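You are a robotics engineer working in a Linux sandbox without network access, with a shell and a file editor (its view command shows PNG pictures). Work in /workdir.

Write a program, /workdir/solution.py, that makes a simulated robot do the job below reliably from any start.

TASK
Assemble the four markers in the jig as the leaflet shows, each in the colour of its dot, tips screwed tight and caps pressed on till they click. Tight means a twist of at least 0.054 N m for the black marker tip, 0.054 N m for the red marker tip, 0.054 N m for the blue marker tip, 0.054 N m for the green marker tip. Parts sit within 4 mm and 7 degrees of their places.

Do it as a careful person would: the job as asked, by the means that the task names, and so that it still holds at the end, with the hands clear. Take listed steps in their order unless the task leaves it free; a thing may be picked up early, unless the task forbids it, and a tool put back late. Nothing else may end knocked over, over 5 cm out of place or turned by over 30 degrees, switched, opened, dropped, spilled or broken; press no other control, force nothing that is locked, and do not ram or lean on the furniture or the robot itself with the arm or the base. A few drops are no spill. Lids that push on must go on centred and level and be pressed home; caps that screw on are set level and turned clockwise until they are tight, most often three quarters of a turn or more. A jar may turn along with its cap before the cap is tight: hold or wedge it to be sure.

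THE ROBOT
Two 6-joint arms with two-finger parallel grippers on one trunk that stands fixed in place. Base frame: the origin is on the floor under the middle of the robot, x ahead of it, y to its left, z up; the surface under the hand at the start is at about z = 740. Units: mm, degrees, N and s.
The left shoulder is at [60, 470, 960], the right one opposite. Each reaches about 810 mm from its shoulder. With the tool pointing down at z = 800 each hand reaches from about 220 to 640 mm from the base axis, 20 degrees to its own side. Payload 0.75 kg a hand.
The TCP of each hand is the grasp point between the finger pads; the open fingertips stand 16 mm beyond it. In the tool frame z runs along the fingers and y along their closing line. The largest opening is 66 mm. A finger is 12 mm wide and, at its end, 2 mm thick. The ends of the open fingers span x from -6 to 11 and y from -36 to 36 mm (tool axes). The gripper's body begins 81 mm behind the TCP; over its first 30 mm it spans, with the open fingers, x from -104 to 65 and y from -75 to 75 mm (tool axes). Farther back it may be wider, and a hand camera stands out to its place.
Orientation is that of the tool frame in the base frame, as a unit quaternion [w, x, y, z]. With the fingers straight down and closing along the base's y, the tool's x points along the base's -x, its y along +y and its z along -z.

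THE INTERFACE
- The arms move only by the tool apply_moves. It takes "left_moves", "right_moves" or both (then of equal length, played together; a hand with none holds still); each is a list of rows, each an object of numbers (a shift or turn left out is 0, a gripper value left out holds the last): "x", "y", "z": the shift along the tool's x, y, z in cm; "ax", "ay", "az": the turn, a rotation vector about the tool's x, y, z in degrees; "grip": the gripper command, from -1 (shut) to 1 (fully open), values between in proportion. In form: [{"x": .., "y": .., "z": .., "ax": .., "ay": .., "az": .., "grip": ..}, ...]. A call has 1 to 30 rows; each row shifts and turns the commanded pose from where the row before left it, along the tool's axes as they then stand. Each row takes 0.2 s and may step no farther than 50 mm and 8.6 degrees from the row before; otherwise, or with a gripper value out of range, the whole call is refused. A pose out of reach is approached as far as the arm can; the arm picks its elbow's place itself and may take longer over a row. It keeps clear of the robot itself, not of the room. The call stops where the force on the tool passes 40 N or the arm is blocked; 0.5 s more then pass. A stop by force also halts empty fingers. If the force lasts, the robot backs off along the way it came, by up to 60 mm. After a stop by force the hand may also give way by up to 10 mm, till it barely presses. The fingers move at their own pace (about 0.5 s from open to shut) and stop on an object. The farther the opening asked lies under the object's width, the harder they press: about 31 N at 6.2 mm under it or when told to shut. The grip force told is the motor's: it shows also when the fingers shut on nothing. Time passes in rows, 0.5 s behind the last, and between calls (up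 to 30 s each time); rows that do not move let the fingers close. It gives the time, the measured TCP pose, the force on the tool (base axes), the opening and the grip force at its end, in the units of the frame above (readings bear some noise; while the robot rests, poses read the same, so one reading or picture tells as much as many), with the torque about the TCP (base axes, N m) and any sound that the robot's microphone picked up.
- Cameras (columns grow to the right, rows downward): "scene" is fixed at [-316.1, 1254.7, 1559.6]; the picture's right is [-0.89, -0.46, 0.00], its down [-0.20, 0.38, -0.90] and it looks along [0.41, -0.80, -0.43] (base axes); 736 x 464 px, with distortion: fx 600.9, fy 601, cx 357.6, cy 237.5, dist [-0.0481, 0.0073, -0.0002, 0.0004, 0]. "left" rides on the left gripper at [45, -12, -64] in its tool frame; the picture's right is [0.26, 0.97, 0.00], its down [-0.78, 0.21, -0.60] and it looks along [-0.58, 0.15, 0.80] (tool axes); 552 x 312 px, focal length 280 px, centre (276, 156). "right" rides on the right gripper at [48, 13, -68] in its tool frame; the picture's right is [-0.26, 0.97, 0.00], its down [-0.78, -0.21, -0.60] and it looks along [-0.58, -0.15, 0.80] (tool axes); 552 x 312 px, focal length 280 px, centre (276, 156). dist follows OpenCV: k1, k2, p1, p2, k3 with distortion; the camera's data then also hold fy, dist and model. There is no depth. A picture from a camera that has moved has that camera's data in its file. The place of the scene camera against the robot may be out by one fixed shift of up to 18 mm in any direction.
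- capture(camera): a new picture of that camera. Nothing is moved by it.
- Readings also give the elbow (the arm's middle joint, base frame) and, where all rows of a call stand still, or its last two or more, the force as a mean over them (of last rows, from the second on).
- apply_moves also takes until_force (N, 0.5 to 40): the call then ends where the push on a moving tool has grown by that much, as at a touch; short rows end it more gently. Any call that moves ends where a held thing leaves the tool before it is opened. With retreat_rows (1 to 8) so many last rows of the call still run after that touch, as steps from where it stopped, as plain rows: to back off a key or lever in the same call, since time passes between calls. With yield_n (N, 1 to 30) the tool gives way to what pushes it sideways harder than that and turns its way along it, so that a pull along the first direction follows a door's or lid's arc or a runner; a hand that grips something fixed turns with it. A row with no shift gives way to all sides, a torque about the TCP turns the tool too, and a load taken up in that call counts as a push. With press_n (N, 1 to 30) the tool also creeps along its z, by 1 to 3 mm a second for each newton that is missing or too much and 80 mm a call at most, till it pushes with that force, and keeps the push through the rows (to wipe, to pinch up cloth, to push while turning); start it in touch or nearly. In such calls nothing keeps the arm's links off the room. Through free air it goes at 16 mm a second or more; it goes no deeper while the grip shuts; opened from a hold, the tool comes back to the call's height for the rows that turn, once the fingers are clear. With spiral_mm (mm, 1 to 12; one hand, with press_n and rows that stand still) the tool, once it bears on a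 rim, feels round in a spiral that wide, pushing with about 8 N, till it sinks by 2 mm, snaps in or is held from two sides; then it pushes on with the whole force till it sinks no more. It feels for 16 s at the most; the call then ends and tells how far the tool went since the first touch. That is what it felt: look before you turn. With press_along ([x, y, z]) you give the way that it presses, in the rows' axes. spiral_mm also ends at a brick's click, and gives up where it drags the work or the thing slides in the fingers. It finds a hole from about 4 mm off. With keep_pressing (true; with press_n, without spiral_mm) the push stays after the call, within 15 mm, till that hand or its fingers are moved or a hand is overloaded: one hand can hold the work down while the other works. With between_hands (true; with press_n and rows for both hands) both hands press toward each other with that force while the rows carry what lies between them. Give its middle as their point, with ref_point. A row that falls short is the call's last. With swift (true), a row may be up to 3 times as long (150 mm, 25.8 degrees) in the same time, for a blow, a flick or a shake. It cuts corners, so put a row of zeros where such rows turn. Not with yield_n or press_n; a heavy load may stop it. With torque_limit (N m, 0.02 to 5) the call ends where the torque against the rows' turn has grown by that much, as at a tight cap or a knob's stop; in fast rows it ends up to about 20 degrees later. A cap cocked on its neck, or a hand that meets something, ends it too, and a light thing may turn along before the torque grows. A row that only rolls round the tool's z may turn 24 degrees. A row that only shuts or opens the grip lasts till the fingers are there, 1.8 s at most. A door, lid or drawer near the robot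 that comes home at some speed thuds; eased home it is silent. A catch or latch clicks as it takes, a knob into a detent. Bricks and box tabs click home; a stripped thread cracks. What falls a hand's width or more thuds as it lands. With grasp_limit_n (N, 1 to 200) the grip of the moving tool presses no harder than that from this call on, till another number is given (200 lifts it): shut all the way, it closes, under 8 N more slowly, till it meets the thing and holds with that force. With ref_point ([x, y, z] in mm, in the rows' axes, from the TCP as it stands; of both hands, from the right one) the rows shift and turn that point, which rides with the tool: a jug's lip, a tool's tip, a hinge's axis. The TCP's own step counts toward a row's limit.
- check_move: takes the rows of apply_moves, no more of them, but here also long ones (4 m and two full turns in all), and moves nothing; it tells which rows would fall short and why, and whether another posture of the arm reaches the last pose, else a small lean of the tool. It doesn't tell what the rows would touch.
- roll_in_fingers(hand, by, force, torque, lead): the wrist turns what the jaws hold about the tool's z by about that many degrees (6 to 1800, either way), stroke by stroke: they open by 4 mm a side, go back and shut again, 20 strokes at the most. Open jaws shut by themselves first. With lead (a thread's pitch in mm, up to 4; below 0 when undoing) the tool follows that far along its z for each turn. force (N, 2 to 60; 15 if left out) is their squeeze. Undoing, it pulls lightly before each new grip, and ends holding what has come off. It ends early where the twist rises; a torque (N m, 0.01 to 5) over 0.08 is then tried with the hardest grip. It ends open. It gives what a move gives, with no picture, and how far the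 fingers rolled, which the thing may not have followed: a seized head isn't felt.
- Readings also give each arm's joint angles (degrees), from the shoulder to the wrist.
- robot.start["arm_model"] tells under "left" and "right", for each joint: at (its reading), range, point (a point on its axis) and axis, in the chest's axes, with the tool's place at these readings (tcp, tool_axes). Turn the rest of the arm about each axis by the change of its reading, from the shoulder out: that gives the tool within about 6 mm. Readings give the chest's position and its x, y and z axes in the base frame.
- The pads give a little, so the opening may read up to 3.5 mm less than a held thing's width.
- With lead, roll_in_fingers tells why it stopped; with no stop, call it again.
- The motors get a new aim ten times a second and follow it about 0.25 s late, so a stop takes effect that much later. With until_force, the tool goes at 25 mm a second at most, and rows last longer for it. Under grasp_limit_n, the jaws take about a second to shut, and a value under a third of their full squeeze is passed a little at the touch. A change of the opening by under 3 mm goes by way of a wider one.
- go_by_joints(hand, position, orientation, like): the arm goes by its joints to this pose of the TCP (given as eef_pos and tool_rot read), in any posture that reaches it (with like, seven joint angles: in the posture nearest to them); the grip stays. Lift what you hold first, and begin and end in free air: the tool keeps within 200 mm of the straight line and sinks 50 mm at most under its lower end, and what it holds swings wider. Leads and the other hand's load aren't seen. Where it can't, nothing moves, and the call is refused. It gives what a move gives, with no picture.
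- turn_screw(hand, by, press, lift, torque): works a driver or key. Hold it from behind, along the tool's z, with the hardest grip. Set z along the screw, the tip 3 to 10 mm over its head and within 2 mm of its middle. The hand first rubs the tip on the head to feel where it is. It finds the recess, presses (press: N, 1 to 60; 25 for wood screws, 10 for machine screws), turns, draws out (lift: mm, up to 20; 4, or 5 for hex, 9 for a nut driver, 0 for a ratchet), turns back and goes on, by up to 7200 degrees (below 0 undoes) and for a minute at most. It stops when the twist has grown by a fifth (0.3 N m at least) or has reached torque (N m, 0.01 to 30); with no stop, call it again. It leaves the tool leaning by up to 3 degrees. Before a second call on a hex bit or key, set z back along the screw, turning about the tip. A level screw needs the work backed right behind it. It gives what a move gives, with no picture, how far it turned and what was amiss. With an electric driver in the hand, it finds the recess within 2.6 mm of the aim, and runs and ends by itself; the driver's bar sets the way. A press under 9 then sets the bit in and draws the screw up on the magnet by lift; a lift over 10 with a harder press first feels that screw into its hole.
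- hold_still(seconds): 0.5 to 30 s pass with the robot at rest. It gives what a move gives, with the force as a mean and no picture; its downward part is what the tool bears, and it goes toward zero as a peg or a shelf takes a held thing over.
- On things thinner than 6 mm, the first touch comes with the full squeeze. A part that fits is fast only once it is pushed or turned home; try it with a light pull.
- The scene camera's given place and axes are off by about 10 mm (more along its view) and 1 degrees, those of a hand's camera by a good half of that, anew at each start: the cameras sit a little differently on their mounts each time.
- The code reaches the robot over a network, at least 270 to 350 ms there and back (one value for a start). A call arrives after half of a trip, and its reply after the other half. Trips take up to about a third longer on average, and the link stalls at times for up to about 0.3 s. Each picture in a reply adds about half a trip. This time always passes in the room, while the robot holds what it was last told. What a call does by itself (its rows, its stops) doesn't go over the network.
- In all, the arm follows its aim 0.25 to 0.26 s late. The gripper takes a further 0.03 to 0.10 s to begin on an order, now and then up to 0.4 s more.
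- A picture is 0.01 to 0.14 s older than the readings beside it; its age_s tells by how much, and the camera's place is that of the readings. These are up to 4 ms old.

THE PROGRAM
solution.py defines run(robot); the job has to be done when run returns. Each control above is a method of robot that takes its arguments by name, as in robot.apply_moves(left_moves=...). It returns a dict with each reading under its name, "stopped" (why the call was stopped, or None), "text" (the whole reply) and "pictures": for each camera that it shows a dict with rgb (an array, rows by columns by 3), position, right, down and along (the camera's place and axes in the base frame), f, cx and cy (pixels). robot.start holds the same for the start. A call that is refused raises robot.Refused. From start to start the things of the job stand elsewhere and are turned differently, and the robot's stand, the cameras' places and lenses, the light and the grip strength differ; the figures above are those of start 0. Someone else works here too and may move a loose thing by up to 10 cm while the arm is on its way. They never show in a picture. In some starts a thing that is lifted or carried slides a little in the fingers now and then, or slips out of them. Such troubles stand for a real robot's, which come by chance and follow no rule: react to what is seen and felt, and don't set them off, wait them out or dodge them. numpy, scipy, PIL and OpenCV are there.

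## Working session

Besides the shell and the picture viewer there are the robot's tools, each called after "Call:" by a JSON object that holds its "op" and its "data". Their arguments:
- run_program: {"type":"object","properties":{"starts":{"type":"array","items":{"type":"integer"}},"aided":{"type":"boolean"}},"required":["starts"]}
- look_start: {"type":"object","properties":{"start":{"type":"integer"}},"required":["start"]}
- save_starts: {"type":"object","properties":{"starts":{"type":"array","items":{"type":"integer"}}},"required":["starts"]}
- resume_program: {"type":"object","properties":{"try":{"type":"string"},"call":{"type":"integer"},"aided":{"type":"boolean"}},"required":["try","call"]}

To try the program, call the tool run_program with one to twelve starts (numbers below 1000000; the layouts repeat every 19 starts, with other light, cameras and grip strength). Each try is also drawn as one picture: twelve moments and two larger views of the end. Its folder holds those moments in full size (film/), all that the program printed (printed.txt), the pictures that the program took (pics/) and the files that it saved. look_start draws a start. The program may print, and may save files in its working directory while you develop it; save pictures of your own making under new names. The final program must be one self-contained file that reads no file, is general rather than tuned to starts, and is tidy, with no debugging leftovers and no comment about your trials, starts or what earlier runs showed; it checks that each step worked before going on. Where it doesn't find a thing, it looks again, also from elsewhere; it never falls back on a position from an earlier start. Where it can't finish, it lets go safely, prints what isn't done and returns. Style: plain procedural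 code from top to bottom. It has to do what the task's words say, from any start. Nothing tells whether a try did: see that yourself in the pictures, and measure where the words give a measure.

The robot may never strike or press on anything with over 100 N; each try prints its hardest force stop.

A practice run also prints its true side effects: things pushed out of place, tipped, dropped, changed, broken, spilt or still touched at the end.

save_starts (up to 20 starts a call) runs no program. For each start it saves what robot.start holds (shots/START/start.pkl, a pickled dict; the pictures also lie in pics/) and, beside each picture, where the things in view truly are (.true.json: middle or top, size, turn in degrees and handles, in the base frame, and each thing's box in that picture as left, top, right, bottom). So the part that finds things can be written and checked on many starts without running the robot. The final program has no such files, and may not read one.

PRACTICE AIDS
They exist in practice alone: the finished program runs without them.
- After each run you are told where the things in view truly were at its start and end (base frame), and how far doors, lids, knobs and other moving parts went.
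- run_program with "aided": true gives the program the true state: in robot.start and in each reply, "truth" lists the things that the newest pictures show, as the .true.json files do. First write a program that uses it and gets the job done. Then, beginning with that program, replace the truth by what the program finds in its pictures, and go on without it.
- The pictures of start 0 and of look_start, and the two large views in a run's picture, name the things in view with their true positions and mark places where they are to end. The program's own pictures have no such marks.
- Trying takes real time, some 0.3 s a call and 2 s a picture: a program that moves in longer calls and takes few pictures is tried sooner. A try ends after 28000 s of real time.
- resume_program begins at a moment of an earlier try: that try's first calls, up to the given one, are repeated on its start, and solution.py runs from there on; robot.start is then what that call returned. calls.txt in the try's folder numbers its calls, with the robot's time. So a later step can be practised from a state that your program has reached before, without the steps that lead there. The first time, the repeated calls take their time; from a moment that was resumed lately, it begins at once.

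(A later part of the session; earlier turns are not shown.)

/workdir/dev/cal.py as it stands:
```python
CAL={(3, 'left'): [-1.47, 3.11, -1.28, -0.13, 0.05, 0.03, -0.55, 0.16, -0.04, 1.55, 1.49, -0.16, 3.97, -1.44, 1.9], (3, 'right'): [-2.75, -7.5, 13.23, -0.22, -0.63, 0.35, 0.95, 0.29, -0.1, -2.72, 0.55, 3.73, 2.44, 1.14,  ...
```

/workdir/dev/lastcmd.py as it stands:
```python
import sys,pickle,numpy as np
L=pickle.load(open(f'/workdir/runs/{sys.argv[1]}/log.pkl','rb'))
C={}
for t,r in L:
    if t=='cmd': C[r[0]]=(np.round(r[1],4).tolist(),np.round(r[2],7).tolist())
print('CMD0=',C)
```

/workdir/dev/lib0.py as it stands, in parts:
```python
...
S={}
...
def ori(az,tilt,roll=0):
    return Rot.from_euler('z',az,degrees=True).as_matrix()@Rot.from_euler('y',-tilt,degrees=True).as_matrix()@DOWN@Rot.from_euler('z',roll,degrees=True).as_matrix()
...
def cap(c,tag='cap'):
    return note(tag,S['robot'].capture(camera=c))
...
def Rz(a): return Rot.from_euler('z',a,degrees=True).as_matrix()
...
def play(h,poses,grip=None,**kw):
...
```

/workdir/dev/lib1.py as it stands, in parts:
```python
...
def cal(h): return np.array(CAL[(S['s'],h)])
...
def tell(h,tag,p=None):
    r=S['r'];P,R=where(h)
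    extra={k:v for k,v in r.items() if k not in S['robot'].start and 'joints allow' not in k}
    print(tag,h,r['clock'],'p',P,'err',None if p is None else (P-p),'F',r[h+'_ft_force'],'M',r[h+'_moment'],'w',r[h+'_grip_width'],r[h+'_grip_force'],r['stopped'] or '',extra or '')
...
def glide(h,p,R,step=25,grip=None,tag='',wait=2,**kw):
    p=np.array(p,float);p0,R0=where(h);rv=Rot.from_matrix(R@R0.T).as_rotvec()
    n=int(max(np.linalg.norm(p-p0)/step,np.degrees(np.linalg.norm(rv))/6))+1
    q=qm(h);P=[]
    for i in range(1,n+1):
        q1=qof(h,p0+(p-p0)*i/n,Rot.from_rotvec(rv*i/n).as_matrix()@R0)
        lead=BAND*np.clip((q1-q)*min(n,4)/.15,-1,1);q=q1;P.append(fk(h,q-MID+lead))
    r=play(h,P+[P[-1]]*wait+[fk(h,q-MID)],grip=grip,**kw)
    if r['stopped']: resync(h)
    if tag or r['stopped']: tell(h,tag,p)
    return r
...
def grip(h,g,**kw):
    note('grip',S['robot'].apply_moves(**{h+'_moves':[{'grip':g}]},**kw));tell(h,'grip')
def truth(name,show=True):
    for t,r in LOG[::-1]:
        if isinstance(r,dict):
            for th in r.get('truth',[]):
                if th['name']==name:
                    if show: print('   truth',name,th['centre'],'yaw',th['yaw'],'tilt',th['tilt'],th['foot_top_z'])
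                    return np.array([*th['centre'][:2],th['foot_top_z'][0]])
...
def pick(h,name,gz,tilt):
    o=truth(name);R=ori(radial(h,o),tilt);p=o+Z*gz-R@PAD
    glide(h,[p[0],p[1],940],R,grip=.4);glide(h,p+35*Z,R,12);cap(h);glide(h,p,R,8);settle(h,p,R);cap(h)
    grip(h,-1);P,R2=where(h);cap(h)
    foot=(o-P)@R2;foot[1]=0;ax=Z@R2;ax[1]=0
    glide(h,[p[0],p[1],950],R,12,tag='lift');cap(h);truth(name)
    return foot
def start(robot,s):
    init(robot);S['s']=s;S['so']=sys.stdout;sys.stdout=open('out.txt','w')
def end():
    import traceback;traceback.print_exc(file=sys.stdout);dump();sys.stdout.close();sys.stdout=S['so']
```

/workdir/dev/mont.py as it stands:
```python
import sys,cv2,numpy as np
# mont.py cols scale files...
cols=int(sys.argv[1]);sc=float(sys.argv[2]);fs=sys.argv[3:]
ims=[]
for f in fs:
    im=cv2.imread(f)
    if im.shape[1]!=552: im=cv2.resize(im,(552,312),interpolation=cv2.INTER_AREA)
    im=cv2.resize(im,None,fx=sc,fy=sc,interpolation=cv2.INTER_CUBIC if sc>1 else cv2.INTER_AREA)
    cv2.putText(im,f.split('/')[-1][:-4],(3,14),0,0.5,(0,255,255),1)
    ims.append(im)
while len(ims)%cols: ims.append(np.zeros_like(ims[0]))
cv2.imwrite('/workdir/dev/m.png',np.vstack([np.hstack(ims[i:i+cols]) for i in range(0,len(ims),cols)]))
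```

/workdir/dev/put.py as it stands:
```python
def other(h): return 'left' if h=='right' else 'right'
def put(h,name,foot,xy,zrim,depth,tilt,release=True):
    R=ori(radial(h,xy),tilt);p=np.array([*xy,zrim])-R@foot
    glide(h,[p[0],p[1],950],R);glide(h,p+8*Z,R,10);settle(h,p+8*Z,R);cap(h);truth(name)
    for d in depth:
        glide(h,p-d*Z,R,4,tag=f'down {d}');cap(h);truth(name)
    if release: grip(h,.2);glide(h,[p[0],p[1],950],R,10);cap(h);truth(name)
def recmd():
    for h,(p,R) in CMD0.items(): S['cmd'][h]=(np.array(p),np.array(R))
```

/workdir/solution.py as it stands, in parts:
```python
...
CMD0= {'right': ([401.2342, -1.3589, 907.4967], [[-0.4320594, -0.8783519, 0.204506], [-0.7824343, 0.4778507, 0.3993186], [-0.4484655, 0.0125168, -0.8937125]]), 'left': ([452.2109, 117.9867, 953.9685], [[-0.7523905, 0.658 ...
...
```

```bash
cd /workdir; cat runs/009_start3/out.txt | cut -c1-260; ls runs/009_start3/pics
```

```text
   truth black marker tip [551.0, -379.0, 766.0] yaw 30.0 tilt 0 [740.0, 792.0]
settled 5 right 132.9 p [ 553.5 -376.5  759.5] err [ 0.1  2.1 -0.5] F [-3.8, -0.4, -0.3] M [-0.06, 0.01, 0.04] w 46.0 0.1  
grip right 134.6 p [ 553.6 -376.4  759.6] err None F [1.3, 0.5, -0.4] M [-0.07, 0.13, 0.04] w 19.9 24.1  {'left_mean force': [1.13, -0.79, -0.27], 'right_mean force': [-1.11, -0.48, 0.07]}
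lift right 139.7 p [ 552.9 -377.2  947.8] err [-0.5  1.3 -2.2] F [-5.4, -0.8, -2.1] M [-0.03, -0.03, -0.03] w 19.9 24.1  
   truth black marker tip [550.0, -377.0, 955.0] yaw 28.0 tilt 1 [929.0, 981.0]
 right 148.7 p [348.7  22.3 906. ] err [ 17.2  19.6 138.4] F [-2.9, -4.4, -0.7] M [0.38, -0.33, 0.04] w 19.8 23.4 stopped in row 14 (right hand): the force on the tool passed its limit at 40 N (the readings are from after the stop) (hand on the other arm); the
 right 150.8 p [352.9  33.1 873.5] err [ 21.4  30.4 105.9] F [3.3, 5.2, 0.7] M [0.22, -0.17, 0.0] w 19.8 24.5 stopped in row 7 (right hand): the force on the tool passed its limit at 40 N (the readings are from after the stop) (hand on the other arm); the comm
 right 155.4 p [350.2  28.6 850.5] err [18.7 26.  82.9] F [4.8, 7.2, 1.1] M [-0.18, 0.09, 0.01] w 19.8 24.0 stopped in row 7 (right hand): the force on the tool passed its limit at 40 N (the readings are from after the stop) (hand on the other arm); the comman
settled 5 right 161.7 p [347.2  25.2 830.2] err [15.7 22.6 62.6] F [-1.8, -5.3, 25.3] M [1.75, -1.26, -0.13] w 19.8 24.7  {'stops so far': '3, the hardest at 40 N'}
   truth black marker tip [346.0, 22.0, 836.0] yaw 77.0 tilt 8 [808.0, 864.0]
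down 2 right 167.8 p [349.1  28.3 827.6] err [17.6 25.6 70. ] F [-5.8, -9.7, 27.9] M [1.98, -1.63, -0.08] w 19.8 23.9  {'stops so far': '3, the hardest at 40 N'}
   truth black marker tip [348.0, 25.0, 833.0] yaw 77.0 tilt 8 [805.0, 861.0]
grip right 169.5 p [349.3  28.6 826.6] err None F [2.2, 1.8, 30.0] M [1.64, -1.24, -0.08] w 39.8 0.1  {'left_mean force': [-1.6, 2.26, -22.63], 'right_mean force': [-0.06, -1.81, 29.56], 'stops so far': '3, the hardest at 40 N'}
   truth black marker tip [387.0, 72.0, 749.0] yaw 163.0 tilt 101 [730.0, 768.0]
   truth black marker tip [387.0, 72.0, 749.0] yaw 163.0 tilt 101 [730.0, 768.0]
 left 183.2 p [381.4 134.6 763.1] err [ -7.2  64.5 -21.9] F [-6.7, 8.2, 0.7] M [-0.2, -0.14, 0.03] w 46.6 0.0 stopped in row 8 (left hand): the force on the tool passed its limit at 62 N (the readings are from after the stop); the commanded pose is now the mea
 left 185.7 p [381.  126.4 762.2] err [-7.6 56.4 12.2] F [-3.1, 2.7, 2.3] M [-0.12, -0.13, 0.06] w 49.2 0.1 stopped in row 6 (left hand): the force on the tool passed its limit at 50 N (the readings are from after the stop); the commanded pose is now the measu
 left 187.2 p [380.4 120.3 761.5] err [-8.2 50.3 11.5] F [-0.2, -2.8, 2.4] M [0.27, 0.08, -0.03] w 53.5 0.1 stopped in row 4 (left hand): the force on the tool passed its limit at 52 N (the readings are from after the stop); the commanded pose is now the measu
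 left 188.8 p [385.5 102.4 759. ] err [-3.1 32.4  9. ] F [-0.9, 0.0, -0.5] M [-0.1, -0.02, 0.07] w 52.4 0.0 stopped in row 4 (left hand): the force on the tool passed its limit at 52 N (the readings are from after the stop); the commanded pose is now the measu
 left 190.2 p [384.9  98.7 758.8] err [-3.7 28.7  8.8] F [1.0, -2.0, -0.3] M [0.15, 0.14, 0.06] w 53.7 0.0 stopped in row 3 (left hand): the force on the tool passed its limit at 40 N (the readings are from after the stop); the commanded pose is now the measur
 left 191.5 p [383.9  95.6 758.8] err [-4.7 25.6  8.8] F [1.3, -2.4, 3.1] M [0.12, -0.11, 0.09] w 57.6 0.0 stopped in row 3 (left hand): the force on the tool passed its limit at 42 N (the readings are from after the stop); the commanded pose is now the measur
 left 192.8 p [383.8  91.6 758.6] err [-4.8 21.5  8.6] F [0.3, -2.2, -0.3] M [-0.04, -0.19, 0.04] w 58.0 0.5 stopped in row 3 (left hand): the force on the tool passed its limit at 53 N (the readings are from after the stop); the commanded pose is now the meas
 left 194.2 p [383.4  89.4 759.1] err [-5.2 19.3  9.1] F [1.4, -1.5, 0.6] M [0.15, 0.14, 0.0] w 57.0 0.1 stopped in row 3 (left hand): the force on the tool passed its limit at 41 N (the readings are from after the stop); the commanded pose is now the measured
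settled 5 left 194.2 p [383.4  89.4 759.1] err [-5.2 19.3  9.1] F [1.4, -1.5, 0.6] M [0.15, 0.14, 0.0] w 57.0 0.1 stopped in row 3 (left hand): the force on the tool passed its limit at 41 N (the readings are from after the stop); the commanded pose is now the
grip left 196.0 p [384.3  89.9 758.7] err None F [0.1, -1.8, -0.2] M [0.13, 0.18, 0.03] w 0.0 19.1  {'left_mean force': [0.95, -1.26, 0.38], 'right_mean force': [-1.48, -1.24, -0.94], 'stops so far': '11, the hardest at 62 N'}
lift left 201.3 p [386.7  70.7 949. ] err [-1.9  0.6 -1. ] F [-4.3, 5.3, -4.1] M [-0.16, -0.11, -0.01] w 0.0 19.3  {'stops so far': '11, the hardest at 62 N'}
   truth black marker tip [404.0, 71.0, 749.0] yaw 172.0 tilt 101 [732.0, 765.0]
settled 1 left 213.9 p [437.8 133.9 881.4] err [ 0.   0.5 -0. ] F [3.8, -3.3, 0.4] M [0.18, 0.15, -0.01] w 0.0 18.3  {'stops so far': '11, the hardest at 62 N'}
   truth black marker tip [404.0, 71.0, 749.0] yaw 172.0 tilt 101 [732.0, 765.0]
down 6 left 216.6 p [438.  133.6 868.2] err [0.2 0.2 0.9] F [7.2, -6.2, 0.6] M [0.12, 0.14, -0.03] w 0.0 18.9  {'stops so far': '11, the hardest at 62 N'}
   truth black marker tip [404.0, 71.0, 749.0] yaw 172.0 tilt 101 [732.0, 765.0]
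down 12 left 219.0 p [438.2 133.5 863.1] err [0.4 0.1 1.7] F [0.2, 0.1, -0.9] M [-0.19, -0.13, 0.0] w 0.0 18.9  {'stops so far': '11, the hardest at 62 N'}
   truth black marker tip [404.0, 71.0, 749.0] yaw 172.0 tilt 101 [732.0, 765.0]
down 18 left 221.3 p [438.  134.2 856.1] err [0.2 0.8 0.8] F [-5.2, 3.5, -2.0] M [-0.19, -0.22, 0.02] w 0.0 19.0  {'stops so far': '11, the hardest at 62 N'}
   truth black marker tip [404.0, 71.0, 749.0] yaw 172.0 tilt 101 [732.0, 765.0]
down 24 left 223.6 p [438.2 133.1 850. ] err [ 0.4 -0.2  0.7] F [7.1, -7.5, -0.2] M [0.21, 0.16, -0.01] w 0.0 18.1  {'stops so far': '11, the hardest at 62 N'}
   truth black marker tip [404.0, 71.0, 749.0] yaw 172.0 tilt 101 [732.0, 765.0]
   truth black band barrel [458.0, 114.0, 795.0] yaw 28.0 tilt 0 [756.0, 834.0]
   truth black ink core [458.0, 114.0, 803.0] yaw -112.0 tilt 0 [760.0, 846.0]
NoneType: None
082_scene.json
082_scene.png
087_right.json
087_right.png
097_right.json
097_right.png
099_right.json
099_right.png
102_right.json
102_right.png
113_right.json
113_right.png
116_right.json
116_right.png
119_right.json
119_right.png
124_left.json
124_left.png
133_left.json
133_left.png
135_left.json
135_left.png
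138_left.json
138_left.png
145_left.json
145_left.png
147_left.json
147_left.png
149_left.json
149_left.png
151_left.json
151_left.png
154_left.json
154_left.png
155_right.json
155_right.png
```

View /workdir/runs/009_start3/film.png

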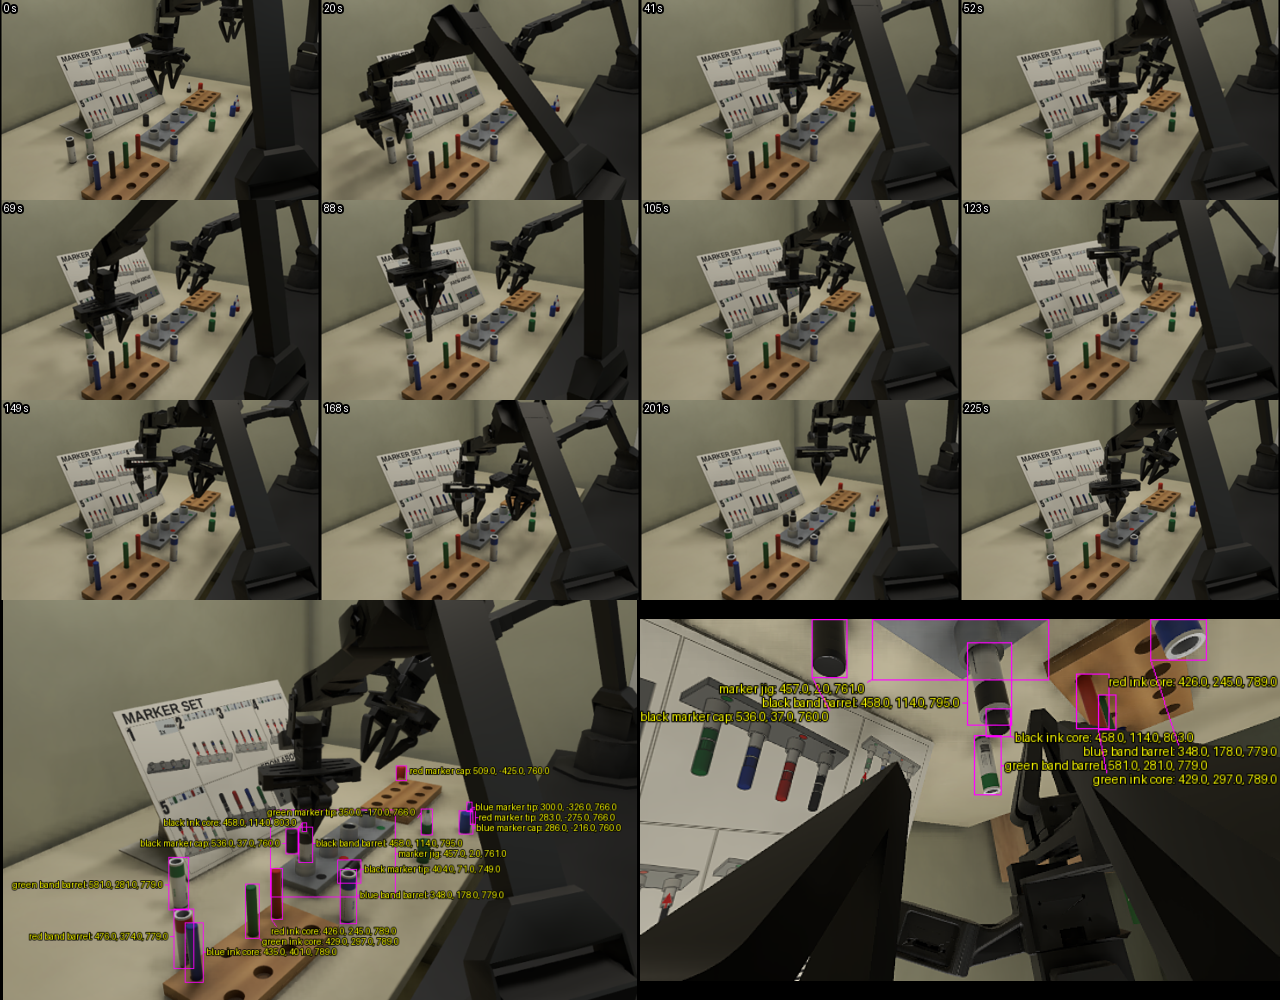

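```bash
cd /workdir; sed -i "s/    if tag or r\['stopped'\]: tell(h,tag,p)/    if tag or r['stopped']: tell(h,tag,p)\n    if r['stopped'] and not kw: raise RuntimeError(r['stopped'])/" dev/lib1.py
(cat dev/lib0.py dev/cal.py dev/lib1.py dev/put.py; python3 dev/lastcmd.py 008_start3; cat <<'E'
def run(robot):
    start(robot,3);recmd()
    try:
        cap('scene')
        glide('left',[400,330,980],ori(-20,0))
        glide('right',[400,-200,950],ori(40,0))
        f=pick('right','black marker tip',12,0);put('right','black marker tip',f,(330,0),740,[2],0)
        glide('right',[380,-330,950],ori(20,0))
        f=pick('left','black marker tip',12,0);print('foot',f)
        glide('left',[450,122,960],ori(-40,0))
        glide('right',[400,-50,900],ori(65,35))
        put('left','black marker tip',f,(450,122.5),846,[6,12,18,24],0,False)
        cap('right');truth('black band barrel');truth('black ink core')
    finally:
        end()
E
) > solution.py
```

```text
(no output)
```

Call:
{"op": "resume_program", "data": {"try": "008_start3", "call": 63, "aided": true}}

```text
start 3: the program ran to its end; ended at 228 s after 61 calls; force stops 0; side effects: set black tip is still touched; picture: runs/010_start3/film.png
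truly, at the start (base frame, mm): marker jig middle [450.0, 10.0, 761.0], turned -90.0 degrees; black band barrel middle [591.0, 342.0, 779.0], turned 47.0 degrees; black ink core middle [433.0, 349.0, 789.0], turned -94.0 degrees; red band barrel middle [476.0, 374.0, 779.0], turned -110.0 degrees; red ink core middle [427.0, 245.0, 789.0], turned -94.0 degrees; blue band barrel middle [348.0, 178.0, 779.0], turned 29.0 degrees; blue ink core middle [436.0, 401.0, 789.0], turned -94.0 degrees; green band barrel middle [581.0, 281.0, 779.0], turned -43.0 degrees; green ink core middle [430.0, 297.0, 789.0], turned -94.0 degrees; black marker tip middle [551.0, -379.0, 766.0], turned 30.0 degrees; black marker cap middle [536.0, 37.0, 760.0], turned 141.0 degrees; red marker tip middle [283.0, -275.0, 766.0], turned 48.0 degrees; red marker cap middle [509.0, -425.0, 760.0], turned -19.0 degrees; blue marker tip middle [300.0, -326.0, 766.0], turned 117.0 degrees; blue marker cap middle [286.0, -216.0, 760.0], turned -20.0 degrees; green marker tip middle [350.0, -170.0, 766.0], turned 40.0 degrees
truly, at the end (base frame, mm): marker jig middle [450.0, 10.0, 761.0], turned -90.0 degrees; black band barrel middle [451.0, 121.0, 795.0], turned 19.0 degrees; black ink core middle [451.0, 122.0, 804.0], turned -120.0 degrees; red band barrel middle [476.0, 374.0, 779.0], turned -110.0 degrees; red ink core middle [426.0, 245.0, 789.0], turned -93.0 degrees; blue band barrel middle [348.0, 178.0, 779.0], turned 29.0 degrees; blue ink core middle [435.0, 401.0, 789.0], turned -93.0 degrees; green band barrel middle [581.0, 281.0, 779.0], turned -43.0 degrees; green ink core middle [429.0, 297.0, 789.0], turned -93.0 degrees; black marker tip middle [454.0, 119.0, 864.0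], turned 95.0 degrees; black marker cap middle [536.0, 37.0, 760.0], turned 141.0 degrees; red marker cap middle [509.0, -425.0, 760.0], turned -19.0 degrees; blue marker cap middle [286.0, -216.0, 760.0], turned -20.0 degrees; green marker tip middle [350.0, -170.0, 766.0], turned 40.0 degrees; green marker cap middle [315.0, -52.0, 760.0], turned 74.0 degrees; barrel rack middle [401.0, 325.0, 749.0], turned -93.0 degrees
```

```bash
cd /workdir; cat runs/010_start3/out.txt | cut -c1-220; ls runs/010_start3/pics | grep png | tr '\n' ' '; tail -12 runs/010_start3/calls.txt
```

```text
   truth black marker tip [551.0, -379.0, 766.0] yaw 30.0 tilt 0 [740.0, 792.0]
settled 5 right 135.8 p [ 553.6 -376.2  759.6] err [ 0.2  2.3 -0.4] F [1.8, 0.1, 1.2] M [-0.08, 0.1, 0.02] w 46.0 0.0  
grip right 137.6 p [ 553.6 -376.2  759.6] err None F [2.2, 1.2, 0.7] M [-0.06, 0.13, 0.05] w 19.9 24.3  {'left_mean force': [0.18, -0.43, -0.16], 'right_mean force': [1.54, 0.09, -0.23]}
lift right 142.8 p [ 553.1 -378.8  945.8] err [-0.3 -0.3 -4.2] F [1.5, 0.9, -1.0] M [-0.09, 0.08, 0.0] w 19.9 23.9  
   truth black marker tip [550.0, -379.0, 953.0] yaw 29.0 tilt 1 [926.0, 979.0]
settled 5 right 162.1 p [330.9   2.4 765.8] err [-0.6 -0.3 -1.7] F [-4.7, -8.2, 0.3] M [0.09, -0.01, -0.05] w 19.9 24.0  
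   truth black marker tip [330.0, 0.0, 772.0] yaw 78.0 tilt 1 [745.0, 798.0]
down 2 right 164.6 p [333.3   2.8 760.6] err [1.7 0.1 3. ] F [-5.0, -8.4, 0.7] M [0.14, 0.0, -0.04] w 19.8 24.1  
   truth black marker tip [333.0, 0.0, 767.0] yaw 78.0 tilt 1 [740.0, 793.0]
grip right 166.3 p [334.3   3.2 761.3] err None F [-2.5, -3.2, 0.7] M [-0.12, 0.14, -0.01] w 39.8 0.1  {'left_mean force': [0.48, -0.14, -0.21], 'right_mean force': [-3.08, -4.97, 1.04]}
   truth black marker tip [333.0, 0.0, 766.0] yaw 79.0 tilt 0 [740.0, 792.0]
   truth black marker tip [333.0, 0.0, 766.0] yaw 79.0 tilt 0 [740.0, 792.0]
settled 0 left 187.3 p [334.9  -1.7 759.8] err [ 0.6  0.5 -0.2] F [-4.4, 5.7, -0.8] M [-0.23, -0.1, 0.05] w 46.6 0.0  
grip left 189.1 p [335.3  -2.5 759.6] err None F [4.5, -9.0, 0.2] M [0.27, 0.18, 0.03] w 19.8 24.2  {'left_mean force': [2.38, -4.08, -0.1], 'right_mean force': [0.88, 0.38, -0.02]}
lift left 194.3 p [333.3  -0.8 948.9] err [-1.   1.3 -1.1] F [-6.5, 10.1, -4.4] M [-0.22, -0.13, 0.01] w 19.8 24.2  
   truth black marker tip [332.0, 3.0, 955.0] yaw 79.0 tilt 0 [929.0, 981.0]
foot [ 3.3  0.  19.6]
settled 5 left 215.9 p [451.  120.9 872.1] err [-1.5  0.6 -1.5] F [-0.4, 0.3, -1.4] M [-0.15, -0.1, 0.02] w 19.8 24.4  
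   truth black marker tip [449.0, 123.0, 877.0] yaw 96.0 tilt 0 [851.0, 904.0]
down 6 left 218.7 p [451.8 121.  858.4] err [-0.6  0.7 -1.2] F [4.3, -5.8, 0.0] M [-0.03, -0.03, 0.0] w 19.8 24.5  
   truth black marker tip [450.0, 124.0, 864.0] yaw 96.0 tilt 0 [838.0, 890.0]
down 12 left 221.0 p [453.3 119.3 858.1] err [ 0.8 -1.   4.5] F [2.6, -2.1, 6.3] M [0.0, 0.11, -0.01] w 19.8 24.2  
   truth black marker tip [451.0, 122.0, 864.0] yaw 96.0 tilt 0 [838.0, 890.0]
down 18 left 223.5 p [454.8 117.9 858.1] err [ 2.3 -2.4 10.4] F [7.5, -6.2, 11.2] M [0.28, 0.18, -0.02] w 19.8 23.9  
   truth black marker tip [453.0, 120.0, 864.0] yaw 95.0 tilt 2 [837.0, 890.0]
down 24 left 226.4 p [456.2 117.  857.8] err [ 3.8 -3.3 16.2] F [4.3, -3.7, 13.0] M [0.21, 0.22, 0.01] w 19.8 23.7  
   truth black marker tip [454.0, 119.0, 864.0] yaw 95.0 tilt 3 [837.0, 891.0]
   truth black band barrel [451.0, 121.0, 795.0] yaw 19.0 tilt 3 [755.0, 835.0]
   truth black ink core [451.0, 122.0, 804.0] yaw -120.0 tilt 3 [760.0, 847.0]
NoneType: None
083_scene.png 090_right.png 099_right.png 101_right.png 104_right.png 114_right.png 116_right.png 120_right.png 125_left.png 128_left.png 130_left.png 132_left.png 145_left.png 147_left.png 150_left.png 152_left.png 154_left.png 155_right.png 113 214.3 s apply_moves
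114 215.9 s apply_moves
115 216.3 s capture
116 218.7 s apply_moves
117 219.0 s capture
118 221.0 s apply_moves
119 221.3 s capture
120 223.5 s apply_moves
121 223.8 s capture
122 226.4 s apply_moves
123 226.8 s capture
124 227.3 s capture
```

```bash
cd /workdir; cd runs/010_start3/pics; python3 /workdir/dev/mont.py 2 1.2 145_left.png 150_left.png 154_left.png 155_right.png
```

```text
(no output)
```

View /workdir/dev/m.png

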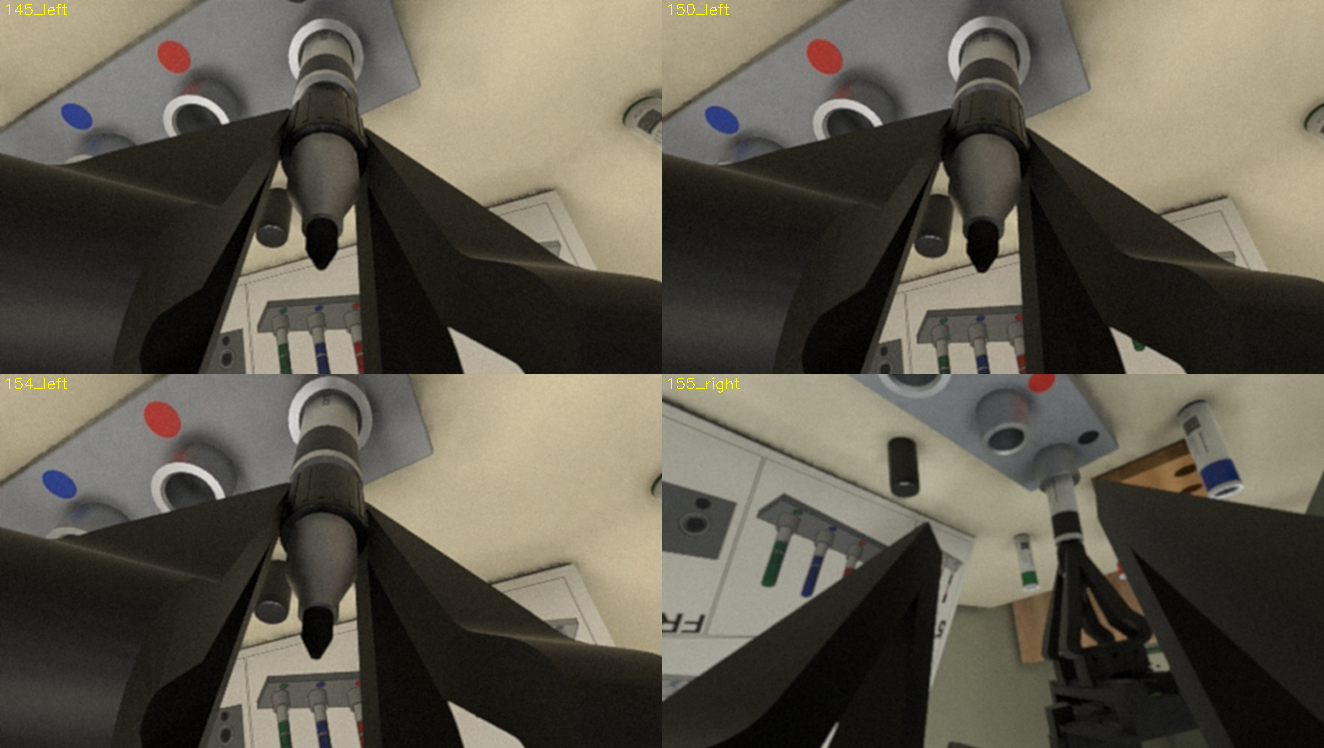

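```bash
cd /workdir; cat > dev/lastcmd.py <<'E'
import sys,pickle,numpy as np,re
d=f'/workdir/runs/{sys.argv[1]}'
L=pickle.load(open(d+'/log.pkl','rb'))
tot=len([l for l in open(d+'/calls.txt') if re.match(r'\d+ ',l)])
n=tot-sum(t not in('cmd','start') for t,r in L);upto=int(sys.argv[2]) if len(sys.argv)>2 else 1e9
C={}
m=re.search(r'^CMD0=(.*)$',open(d+'/solution.py').read(),re.M)
if m: C=eval(m.group(1))
for t,r in L:
    if t=='cmd': C[r[0]]=(np.round(r[1],4).tolist(),np.round(r[2],7).tolist())
    elif t!='start':
        n+=1
        if n>upto: break
print('CMD0=',C)
E
cat >> dev/put.py <<'E'
def stack(h,c='black',parts=('band barrel','marker tip')):
    r=cap(h);T={t['name']:t for t in r['truth']}
    print('    ',' | '.join(f"{n[-6:]} {T[n]['centre']} yaw {T[n]['yaw']} tilt {T[n]['tilt']}" for n in [c+' '+p for p in parts]+['marker jig'] if n in T))
E
mk(){ cat dev/lib0.py dev/cal.py dev/lib1.py dev/put.py; python3 dev/lastcmd.py $1 $2; cat; }
mk 010_start3 116 > solution.py <<'E'
def run(robot):
    start(robot,3);recmd()
    try:
        h='left';stack(h)
        p,R=S['cmd'][h]
        for k in range(1,9):
            r=play(h,[(p-3*Z,R@Rz(20*k))]*4);tell(h,f'turn {20*k}');stack(h)
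        print(r['text'])
        grip(h,0);stack(h)
        play(h,[(p,R@Rz(-160))]*2);grip(h,-1);stack(h)
        for k in range(-7,9):
            r=play(h,[(p-3*Z,R@Rz(20*k))]*4);tell(h,f'turn {20*k}');stack(h)
    finally:
        end()
E
head -3 runs/010_start3/calls.txt; grep CMD0= solution.py
```

```text
1 3.7 s apply_moves
2 7.5 s apply_moves
3 10.6 s apply_moves
CMD0= {'right': ([403.6294, -53.1521, 907.8683], [[-0.3278993, -0.9095931, 0.2551912], [-0.7299477, 0.4154173, 0.5427751], [-0.5997153, -0.0083006, -0.8001704]]), 'left': ([452.848, 117.8311, 863.6585], [[-0.7567289, 0.6536255, 0.0116217], [0.6526487, 0.7563807, -0.0440226], [-0.0375647, -0.0257283, -0.9989629]])}
```

Call:
{"op": "resume_program", "data": {"try": "010_start3", "call": 116, "aided": true}}

```text
start 3: the program ran to its end; ended at 269 s after 54 calls; force stops 0; side effects: set black tip is still touched; picture: runs/011_start3/film.png
truly, at the start (base frame, mm): marker jig middle [450.0, 10.0, 761.0], turned -90.0 degrees; black band barrel middle [591.0, 342.0, 779.0], turned 47.0 degrees; black ink core middle [433.0, 349.0, 789.0], turned -94.0 degrees; red band barrel middle [476.0, 374.0, 779.0], turned -110.0 degrees; red ink core middle [427.0, 245.0, 789.0], turned -94.0 degrees; blue band barrel middle [348.0, 178.0, 779.0], turned 29.0 degrees; blue ink core middle [436.0, 401.0, 789.0], turned -94.0 degrees; green band barrel middle [581.0, 281.0, 779.0], turned -43.0 degrees; green ink core middle [430.0, 297.0, 789.0], turned -94.0 degrees; black marker tip middle [551.0, -379.0, 766.0], turned 30.0 degrees; black marker cap middle [536.0, 37.0, 760.0], turned 141.0 degrees; red marker tip middle [283.0, -275.0, 766.0], turned 48.0 degrees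; red marker cap middle [509.0, -425.0, 760.0], turned -19.0 degrees; blue marker tip middle [300.0, -326.0, 766.0], turned 117.0 degrees; blue marker cap middle [286.0, -216.0, 760.0], turned -20.0 degrees; green marker tip middle [350.0, -170.0, 766.0], turned 40.0 degrees
truly, at the end (base frame, mm): marker jig middle [450.0, 10.0, 761.0], turned -90.0 degrees; black band barrel middle [448.0, 120.0, 797.0], turned -30.0 degrees; black ink core middle [447.0, 118.0, 805.0], turned -170.0 degrees; red band barrel middle [476.0, 374.0, 779.0], turned -110.0 degrees; red ink core middle [426.0, 245.0, 789.0], turned -93.0 degrees; blue band barrel middle [348.0, 178.0, 779.0], turned 29.0 degrees; blue ink core middle [435.0, 401.0, 789.0], turned -93.0 degrees; green band barrel middle [581.0, 281.0, 779.0], turned -43.0 degrees; green ink core middle [429.0, 297.0, 789.0], turned -93.0 degrees; black marker tip middle [443.0, 113.0, 864.0], turned -73.0 degrees; black marker cap middle [536.0, 37.0, 760.0], turned 141.0 degrees; red marker tip middle [283.0, -275.0, 766.0], turned 48.0 degrees; red marker cap middle [509.0, -425.0, 760.0], turned -19.0 degrees; blue marker tip middle [300.0, -326.0, 766.0], turned 117.0 degrees; blue marker cap middle [286.0, -216.0, 760.0], turned -20.0 degrees; green marker tip middle [350.0, -170.0, 766.0], turned 40.0 degrees
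```

```bash
cd /workdir; sed "s/{'left_mean force[^}]*\]//" runs/011_start3/out.txt | cut -c1-220
```

```text
     barrel [450.0, 123.0, 795.0] yaw 20.0 tilt 1 | er tip [449.0, 123.0, 864.0] yaw 93.0 tilt 1 | er jig [450.0, 10.0, 761.0] yaw -90.0 tilt 0
turn 20 left 221.5 p [451.  119.6 857.4] err None F [-3.1, 1.5, -1.8] M [-0.21, -0.03, 0.01] w 19.8 23.9  }
     barrel [450.0, 123.0, 795.0] yaw 9.0 tilt 1 | er tip [450.0, 123.0, 864.0] yaw 73.0 tilt 1 | er jig [450.0, 10.0, 761.0] yaw -90.0 tilt 0
turn 40 left 224.0 p [450.5 119.7 857.6] err None F [-5.4, 3.4, -2.2] M [-0.24, -0.09, 0.03] w 19.8 23.9  }
     barrel [451.0, 123.0, 795.0] yaw -12.0 tilt 1 | er tip [451.0, 124.0, 864.0] yaw 53.0 tilt 1 | er jig [450.0, 10.0, 761.0] yaw -90.0 tilt 0
turn 60 left 226.6 p [449.6 119.2 857.5] err None F [-6.6, 5.3, -2.9] M [-0.23, -0.05, 0.09] w 19.6 24.3  }
     barrel [451.0, 123.0, 795.0] yaw -31.0 tilt 1 | er tip [452.0, 123.0, 864.0] yaw 33.0 tilt 0 | er jig [450.0, 10.0, 761.0] yaw -90.0 tilt 0
turn 80 left 229.0 p [449.4 118.9 857.1] err None F [2.9, -4.9, 3.2] M [0.25, 0.51, 0.06] w 19.8 24.3  }
     barrel [451.0, 122.0, 795.0] yaw -31.0 tilt 1 | er tip [453.0, 122.0, 864.0] yaw 14.0 tilt 1 | er jig [450.0, 10.0, 761.0] yaw -90.0 tilt 0
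turn 100 left 231.6 p [448.8 119.  857. ] err None F [2.7, -4.1, 4.8] M [0.29, 0.27, 0.02] w 19.8 24.2  }
     barrel [451.0, 122.0, 795.0] yaw -31.0 tilt 2 | er tip [454.0, 121.0, 864.0] yaw -7.0 tilt 2 | er jig [450.0, 10.0, 761.0] yaw -90.0 tilt 0
turn 120 left 234.1 p [449.4 119.7 856.9] err None F [2.3, -3.1, 3.3] M [0.23, 0.28, 0.06] w 19.9 23.8  }
     barrel [452.0, 122.0, 795.0] yaw -30.0 tilt 3 | er tip [455.0, 121.0, 864.0] yaw -27.0 tilt 3 | er jig [450.0, 10.0, 761.0] yaw -90.0 tilt 0
turn 140 left 236.7 p [450.1 120.5 856.7] err None F [5.2, -5.2, 4.0] M [0.31, 0.34, 0.05] w 19.9 23.7  }
     barrel [452.0, 122.0, 795.0] yaw -30.0 tilt 4 | er tip [456.0, 120.0, 864.0] yaw -48.0 tilt 4 | er jig [450.0, 10.0, 761.0] yaw -90.0 tilt 0
turn 160 left 239.2 p [450.6 120.8 856.8] err None F [-0.4, -1.1, 0.4] M [0.21, 0.24, 0.0] w 19.8 23.8  }
     barrel [452.0, 121.0, 796.0] yaw -31.0 tilt 5 | er tip [457.0, 118.0, 864.0] yaw -68.0 tilt 5 | er jig [450.0, 10.0, 761.0] yaw -90.0 tilt 0
clock: 239.2
left_eef_pos: [450.6, 118.7, 856.3]
left_tool_rot: [0.019, 0.984, -0.18, 0.005]
left_ft_force: [-0.4, -1.1, 0.4]
left_mean force: [-0.21, -0.52, 1.22]
left_moment: [0.21, 0.24, 0.0]
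left_grip_width: 19.8
left_grip_force: 23.8
left_joint angles: [41.4, 39.3, 0.0, 69.8, 1.6, 69.2, -159.9]
left_elbow: [236.9, 314.1, 1154.0]
right_eef_pos: [403.7, -54.9, 903.6]
right_tool_rot: [0.267, -0.513, 0.798, 0.169]
right_ft_force: [1.2, 1.8, -0.3]
right_mean force: [1.15, 1.36, -0.03]
right_moment: [0.0, 0.09, 0.02]
right_grip_width: 39.8
right_grip_force: 0.1
right_joint angles: [46.3, 21.7, 0.0, 99.0, 25.7, 26.4, -39.1]
right_elbow: [175.2, -350.0, 1216.9]
left joints allow a turn about the tool's z of: [10.0, -330.0]
chest position: [0.0, 0.1, 959.8]
chest axes: [[1.0, 0.0, 0.0001], [0.0, 1.0, 0.0], [-0.0001, 0.0, 1.0]]
grip left 241.0 p [450.5 120.7 857. ] err None F [-7.7, 5.7, -1.5] M [-0.26, -0.17, 0.01] w 32.9 0.0  }
     barrel [450.0, 123.0, 795.0] yaw -30.0 tilt 0 | er tip [450.0, 123.0, 863.0] yaw -67.0 tilt 0 | er jig [450.0, 10.0, 761.0] yaw -90.0 tilt 0
grip left 244.1 p [450.3 120.3 857.7] err None F [-6.6, 4.3, -0.4] M [-0.21, -0.17, 0.04] w 19.6 23.4  }
     barrel [449.0, 123.0, 795.0] yaw -30.0 tilt 1 | er tip [449.0, 122.0, 864.0] yaw -68.0 tilt 1 | er jig [450.0, 10.0, 761.0] yaw -90.0 tilt 0
turn -140 left 245.6 p [449.9 119.8 858.3] err None F [-4.7, 6.3, 0.3] M [-0.07, -0.04, -0.01] w 19.6 24.2  {'left hand out of reach, approached as far as the arm can': 'row 1 (row 1: joint 6 at its end (1 is at the shou
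     barrel [449.0, 122.0, 796.0] yaw -31.0 tilt 1 | er tip [448.0, 121.0, 864.0] yaw -68.0 tilt 1 | er jig [450.0, 10.0, 761.0] yaw -90.0 tilt 0
turn -120 left 247.0 p [449.7 119.1 858.5] err None F [-2.6, 2.4, -0.2] M [-0.12, -0.08, 0.07] w 19.6 24.0  {'left hand out of reach, approached as far as the arm can': 'row 1 (row 1: joint 6 at its end (1 is at the shou
     barrel [449.0, 122.0, 796.0] yaw -31.0 tilt 1 | er tip [448.0, 120.0, 864.0] yaw -68.0 tilt 1 | er jig [450.0, 10.0, 761.0] yaw -90.0 tilt 0
turn -100 left 248.6 p [449.4 118.5 858.6] err None F [-2.8, 3.5, 0.0] M [-0.05, -0.04, 0.02] w 19.6 23.6  {'left hand out of reach, approached as far as the arm can': 'row 1 (row 1: joint 6 at its end (1 is at the shoul
     barrel [449.0, 121.0, 796.0] yaw -31.0 tilt 2 | er tip [448.0, 120.0, 865.0] yaw -69.0 tilt 2 | er jig [450.0, 10.0, 761.0] yaw -90.0 tilt 0
turn -80 left 250.1 p [449.4 118.3 858.8] err None F [-0.6, 1.9, 0.2] M [-0.09, -0.09, 0.05] w 19.6 24.2  {'left hand out of reach, approached as far as the arm can': 'row 1 (row 1: joint 6 at its end (1 is at the should
     barrel [449.0, 121.0, 796.0] yaw -31.0 tilt 2 | er tip [448.0, 119.0, 865.0] yaw -69.0 tilt 2 | er jig [450.0, 10.0, 761.0] yaw -90.0 tilt 0
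turn -60 left 251.6 p [448.8 117.4 859.1] err None F [-0.8, 2.3, -0.6] M [0.06, -0.01, 0.03] w 19.6 23.5  {'left hand out of reach, approached as far as the arm can': 'row 1 (row 1: joint 6 at its end (1 is at the should
     barrel [449.0, 121.0, 797.0] yaw -32.0 tilt 3 | er tip [447.0, 119.0, 865.0] yaw -69.0 tilt 3 | er jig [450.0, 10.0, 761.0] yaw -90.0 tilt 0
turn -40 left 253.1 p [448.6 117.  859.2] err None F [-1.1, 4.9, 0.0] M [0.0, -0.06, 0.06] w 19.6 23.7  {'left hand out of reach, approached as far as the arm can': 'row 1 (row 1: joint 6 at its end (1 is at the shoulder
     barrel [449.0, 121.0, 797.0] yaw -32.0 tilt 3 | er tip [447.0, 118.0, 865.0] yaw -70.0 tilt 3 | er jig [450.0, 10.0, 761.0] yaw -90.0 tilt 0
turn -20 left 254.6 p [448.2 116.6 859.5] err None F [0.8, 2.7, 0.6] M [0.08, -0.05, 0.09] w 19.6 24.3  {'left hand out of reach, approached as far as the arm can': 'row 1 (row 1: joint 6 at its end (1 is at the shoulder
     barrel [449.0, 121.0, 797.0] yaw -33.0 tilt 3 | er tip [447.0, 118.0, 865.0] yaw -70.0 tilt 3 | er jig [450.0, 10.0, 761.0] yaw -90.0 tilt 0
turn 0 left 256.2 p [447.9 116.1 859.5] err None F [0.4, 2.1, 0.0] M [0.07, -0.02, 0.07] w 19.6 24.3  {'left hand out of reach, approached as far as the arm can': 'row 1 (row 1: joint 6 at its end (1 is at the shoulder);
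     barrel [449.0, 121.0, 797.0] yaw -33.0 tilt 4 | er tip [446.0, 117.0, 865.0] yaw -70.0 tilt 4 | er jig [450.0, 10.0, 761.0] yaw -90.0 tilt 0
turn 20 left 257.7 p [447.6 115.5 859.4] err None F [1.9, 1.6, 0.6] M [0.13, -0.02, 0.03] w 19.6 24.2  {'left hand out of reach, approached as far as the arm can': 'row 1 (row 1: joint 6 at its end (1 is at the shoulder)
     barrel [449.0, 121.0, 797.0] yaw -33.0 tilt 4 | er tip [446.0, 117.0, 865.0] yaw -71.0 tilt 4 | er jig [450.0, 10.0, 761.0] yaw -90.0 tilt 0
turn 40 left 259.3 p [447.1 114.8 859.7] err None F [3.1, 0.1, 0.7] M [0.16, -0.02, 0.06] w 19.6 24.1  {'left hand out of reach, approached as far as the arm can': 'row 1 (row 1: joint 6 at its end (1 is at the shoulder)
     barrel [449.0, 121.0, 797.0] yaw -33.0 tilt 5 | er tip [445.0, 116.0, 865.0] yaw -71.0 tilt 5 | er jig [450.0, 10.0, 761.0] yaw -90.0 tilt 0
turn 60 left 260.9 p [446.6 114.3 859.2] err None F [4.0, 1.1, 0.0] M [0.1, 0.03, 0.03] w 19.6 23.6  {'left hand out of reach, approached as far as the arm can': 'row 1 (row 1: joint 6 at its end (1 is at the shoulder); 
     barrel [449.0, 120.0, 797.0] yaw -33.0 tilt 5 | er tip [445.0, 116.0, 865.0] yaw -71.0 tilt 5 | er jig [450.0, 10.0, 761.0] yaw -90.0 tilt 0
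turn 80 left 262.4 p [446.  113.9 859.5] err None F [4.3, 0.6, 0.7] M [0.11, 0.04, 0.03] w 19.6 24.1  {'left hand out of reach, approached as far as the arm can': 'row 1 (row 1: joint 6 at its end (1 is at the shoulder);
     barrel [448.0, 120.0, 797.0] yaw -32.0 tilt 6 | er tip [444.0, 115.0, 865.0] yaw -72.0 tilt 6 | er jig [450.0, 10.0, 761.0] yaw -90.0 tilt 0
turn 100 left 264.0 p [445.8 113.8 859.5] err None F [5.5, 0.0, 0.9] M [0.16, -0.02, 0.05] w 19.6 24.3  {'left hand out of reach, approached as far as the arm can': 'row 1 (row 1: joint 6 at its end (1 is at the shoulder
     barrel [448.0, 120.0, 797.0] yaw -31.0 tilt 6 | er tip [444.0, 115.0, 865.0] yaw -72.0 tilt 6 | er jig [450.0, 10.0, 761.0] yaw -90.0 tilt 0
turn 120 left 265.6 p [445.8 112.7 858.7] err None F [12.6, -6.6, 4.7] M [0.23, 0.24, 0.03] w 19.6 24.3  {'left hand out of reach, approached as far as the arm can': 'row 1 (row 1: joint 6 at its end (1 is at the shoulde
     barrel [448.0, 120.0, 797.0] yaw -30.0 tilt 6 | er tip [444.0, 114.0, 865.0] yaw -72.0 tilt 7 | er jig [450.0, 10.0, 761.0] yaw -90.0 tilt 0
turn 140 left 267.1 p [445.5 112.6 858.5] err None F [6.0, 0.5, 1.2] M [-0.09, -0.01, 0.03] w 19.6 24.2  {'left hand out of reach, approached as far as the arm can': 'row 1 (row 1: joint 6 at its end (1 is at the shoulde
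     barrel [448.0, 120.0, 797.0] yaw -30.0 tilt 7 | er tip [443.0, 114.0, 864.0] yaw -73.0 tilt 7 | er jig [450.0, 10.0, 761.0] yaw -90.0 tilt 0
turn 160 left 268.7 p [444.6 112.1 858.5] err None F [10.6, -4.2, 2.0] M [0.08, 0.31, 0.06] w 19.5 24.1  {'left hand out of reach, approached as far as the arm can': 'row 1 (row 1: joint 6 at its end (1 is at the shoulde
     barrel [448.0, 120.0, 797.0] yaw -30.0 tilt 7 | er tip [443.0, 113.0, 864.0] yaw -73.0 tilt 7 | er jig [450.0, 10.0, 761.0] yaw -90.0 tilt 0
NoneType: None
```

```bash
cd /workdir; cat > dev/mk.sh <<'E'
#!/bin/bash
cd /workdir; (cat dev/lib0.py dev/cal.py dev/lib1.py dev/put.py; python3 dev/lastcmd.py $1 $2; cat) > /tmp/sol.py; cp /tmp/sol.py solution.py
E
chmod +x dev/mk.sh
sed -i "s/and 'joints allow' not in k}/and 'joints allow' not in k and 'mean force' not in k}/" dev/lib1.py
dev/mk.sh 010_start3 116 <<'E'
def run(robot):
    start(robot,3);recmd()
    try:
        h='left';stack(h)
        p,R=S['cmd'][h];a=np.array([3.3,0,0]);c=p+R@a
        at=lambda ang,dz:(c-R@Rz(ang)@a-dz*Z,R@Rz(ang))
        a0=0
        for s in range(4):
            for k in range(a0,160,40):
                r=play(h,[at(k+j*8,3+s) for j in range(1,6)]);tell(h,f'turn {k+40}');stack(h)
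            grip(h,0);stack(h);a0=-160
            if s<3: play(h,[at(k,s) for k in range(160,-161,-8)]);grip(h,-1)
    finally:
        end()
E
```

```text
(no output)
```

Call:
{"op": "resume_program", "data": {"try": "010_start3", "call": 116, "aided": true}}

```text
start 3: the program ran to its end; ended at 356 s after 77 calls; force stops 0; side effects: none; picture: runs/012_start3/film.png
truly, at the start (base frame, mm): marker jig middle [450.0, 10.0, 761.0], turned -90.0 degrees; black band barrel middle [591.0, 342.0, 779.0], turned 47.0 degrees; black ink core middle [433.0, 349.0, 789.0], turned -94.0 degrees; red band barrel middle [476.0, 374.0, 779.0], turned -110.0 degrees; red ink core middle [427.0, 245.0, 789.0], turned -94.0 degrees; blue band barrel middle [348.0, 178.0, 779.0], turned 29.0 degrees; blue ink core middle [436.0, 401.0, 789.0], turned -94.0 degrees; green band barrel middle [581.0, 281.0, 779.0], turned -43.0 degrees; green ink core middle [430.0, 297.0, 789.0], turned -94.0 degrees; black marker tip middle [551.0, -379.0, 766.0], turned 30.0 degrees; black marker cap middle [536.0, 37.0, 760.0], turned 141.0 degrees; red marker tip middle [283.0, -275.0, 766.0], turned 48.0 degrees; red marker cap middle [509.0, -425.0, 760.0], turned -19.0 degrees; blue marker tip middle [300.0, -326.0, 766.0], turned 117.0 degrees; blue marker cap middle [286.0, -216.0, 760.0], turned -20.0 degrees; green marker tip middle [350.0, -170.0, 766.0], turned 40.0 degrees
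truly, at the end (base frame, mm): marker jig middle [450.0, 10.0, 761.0], turned -90.0 degrees; black band barrel middle [451.0, 122.0, 795.0], turned 82.0 degrees; red band barrel middle [476.0, 374.0, 779.0], turned -110.0 degrees; red ink core middle [426.0, 245.0, 789.0], turned -93.0 degrees; blue band barrel middle [348.0, 178.0, 779.0], turned 29.0 degrees; blue ink core middle [435.0, 401.0, 789.0], turned -93.0 degrees; green band barrel middle [581.0, 281.0, 779.0], turned -43.0 degrees; green ink core middle [429.0, 297.0, 789.0], turned -93.0 degrees; black marker tip middle [451.0, 122.0, 862.0], turned 53.0 degrees; black marker cap middle [536.0, 37.0, 760.0], turned 141.0 degrees; red marker cap middle [509.0, -425.0, 760.0], turned -19.0 degrees; blue marker cap middle [286.0, -216.0, 760.0], turned -20.0 degrees; green marker tip middle [350.0, -170.0, 766.0], turned 40.0 degrees; green marker cap middle [315.0, -52.0, 760.0], turned 74.0 degrees; barrel rack middle [401.0, 325.0, 749.0], turned -93.0 degrees; marker leaflet middle [695.0, 7.0, 873.0], turned -95.0 degrees
```

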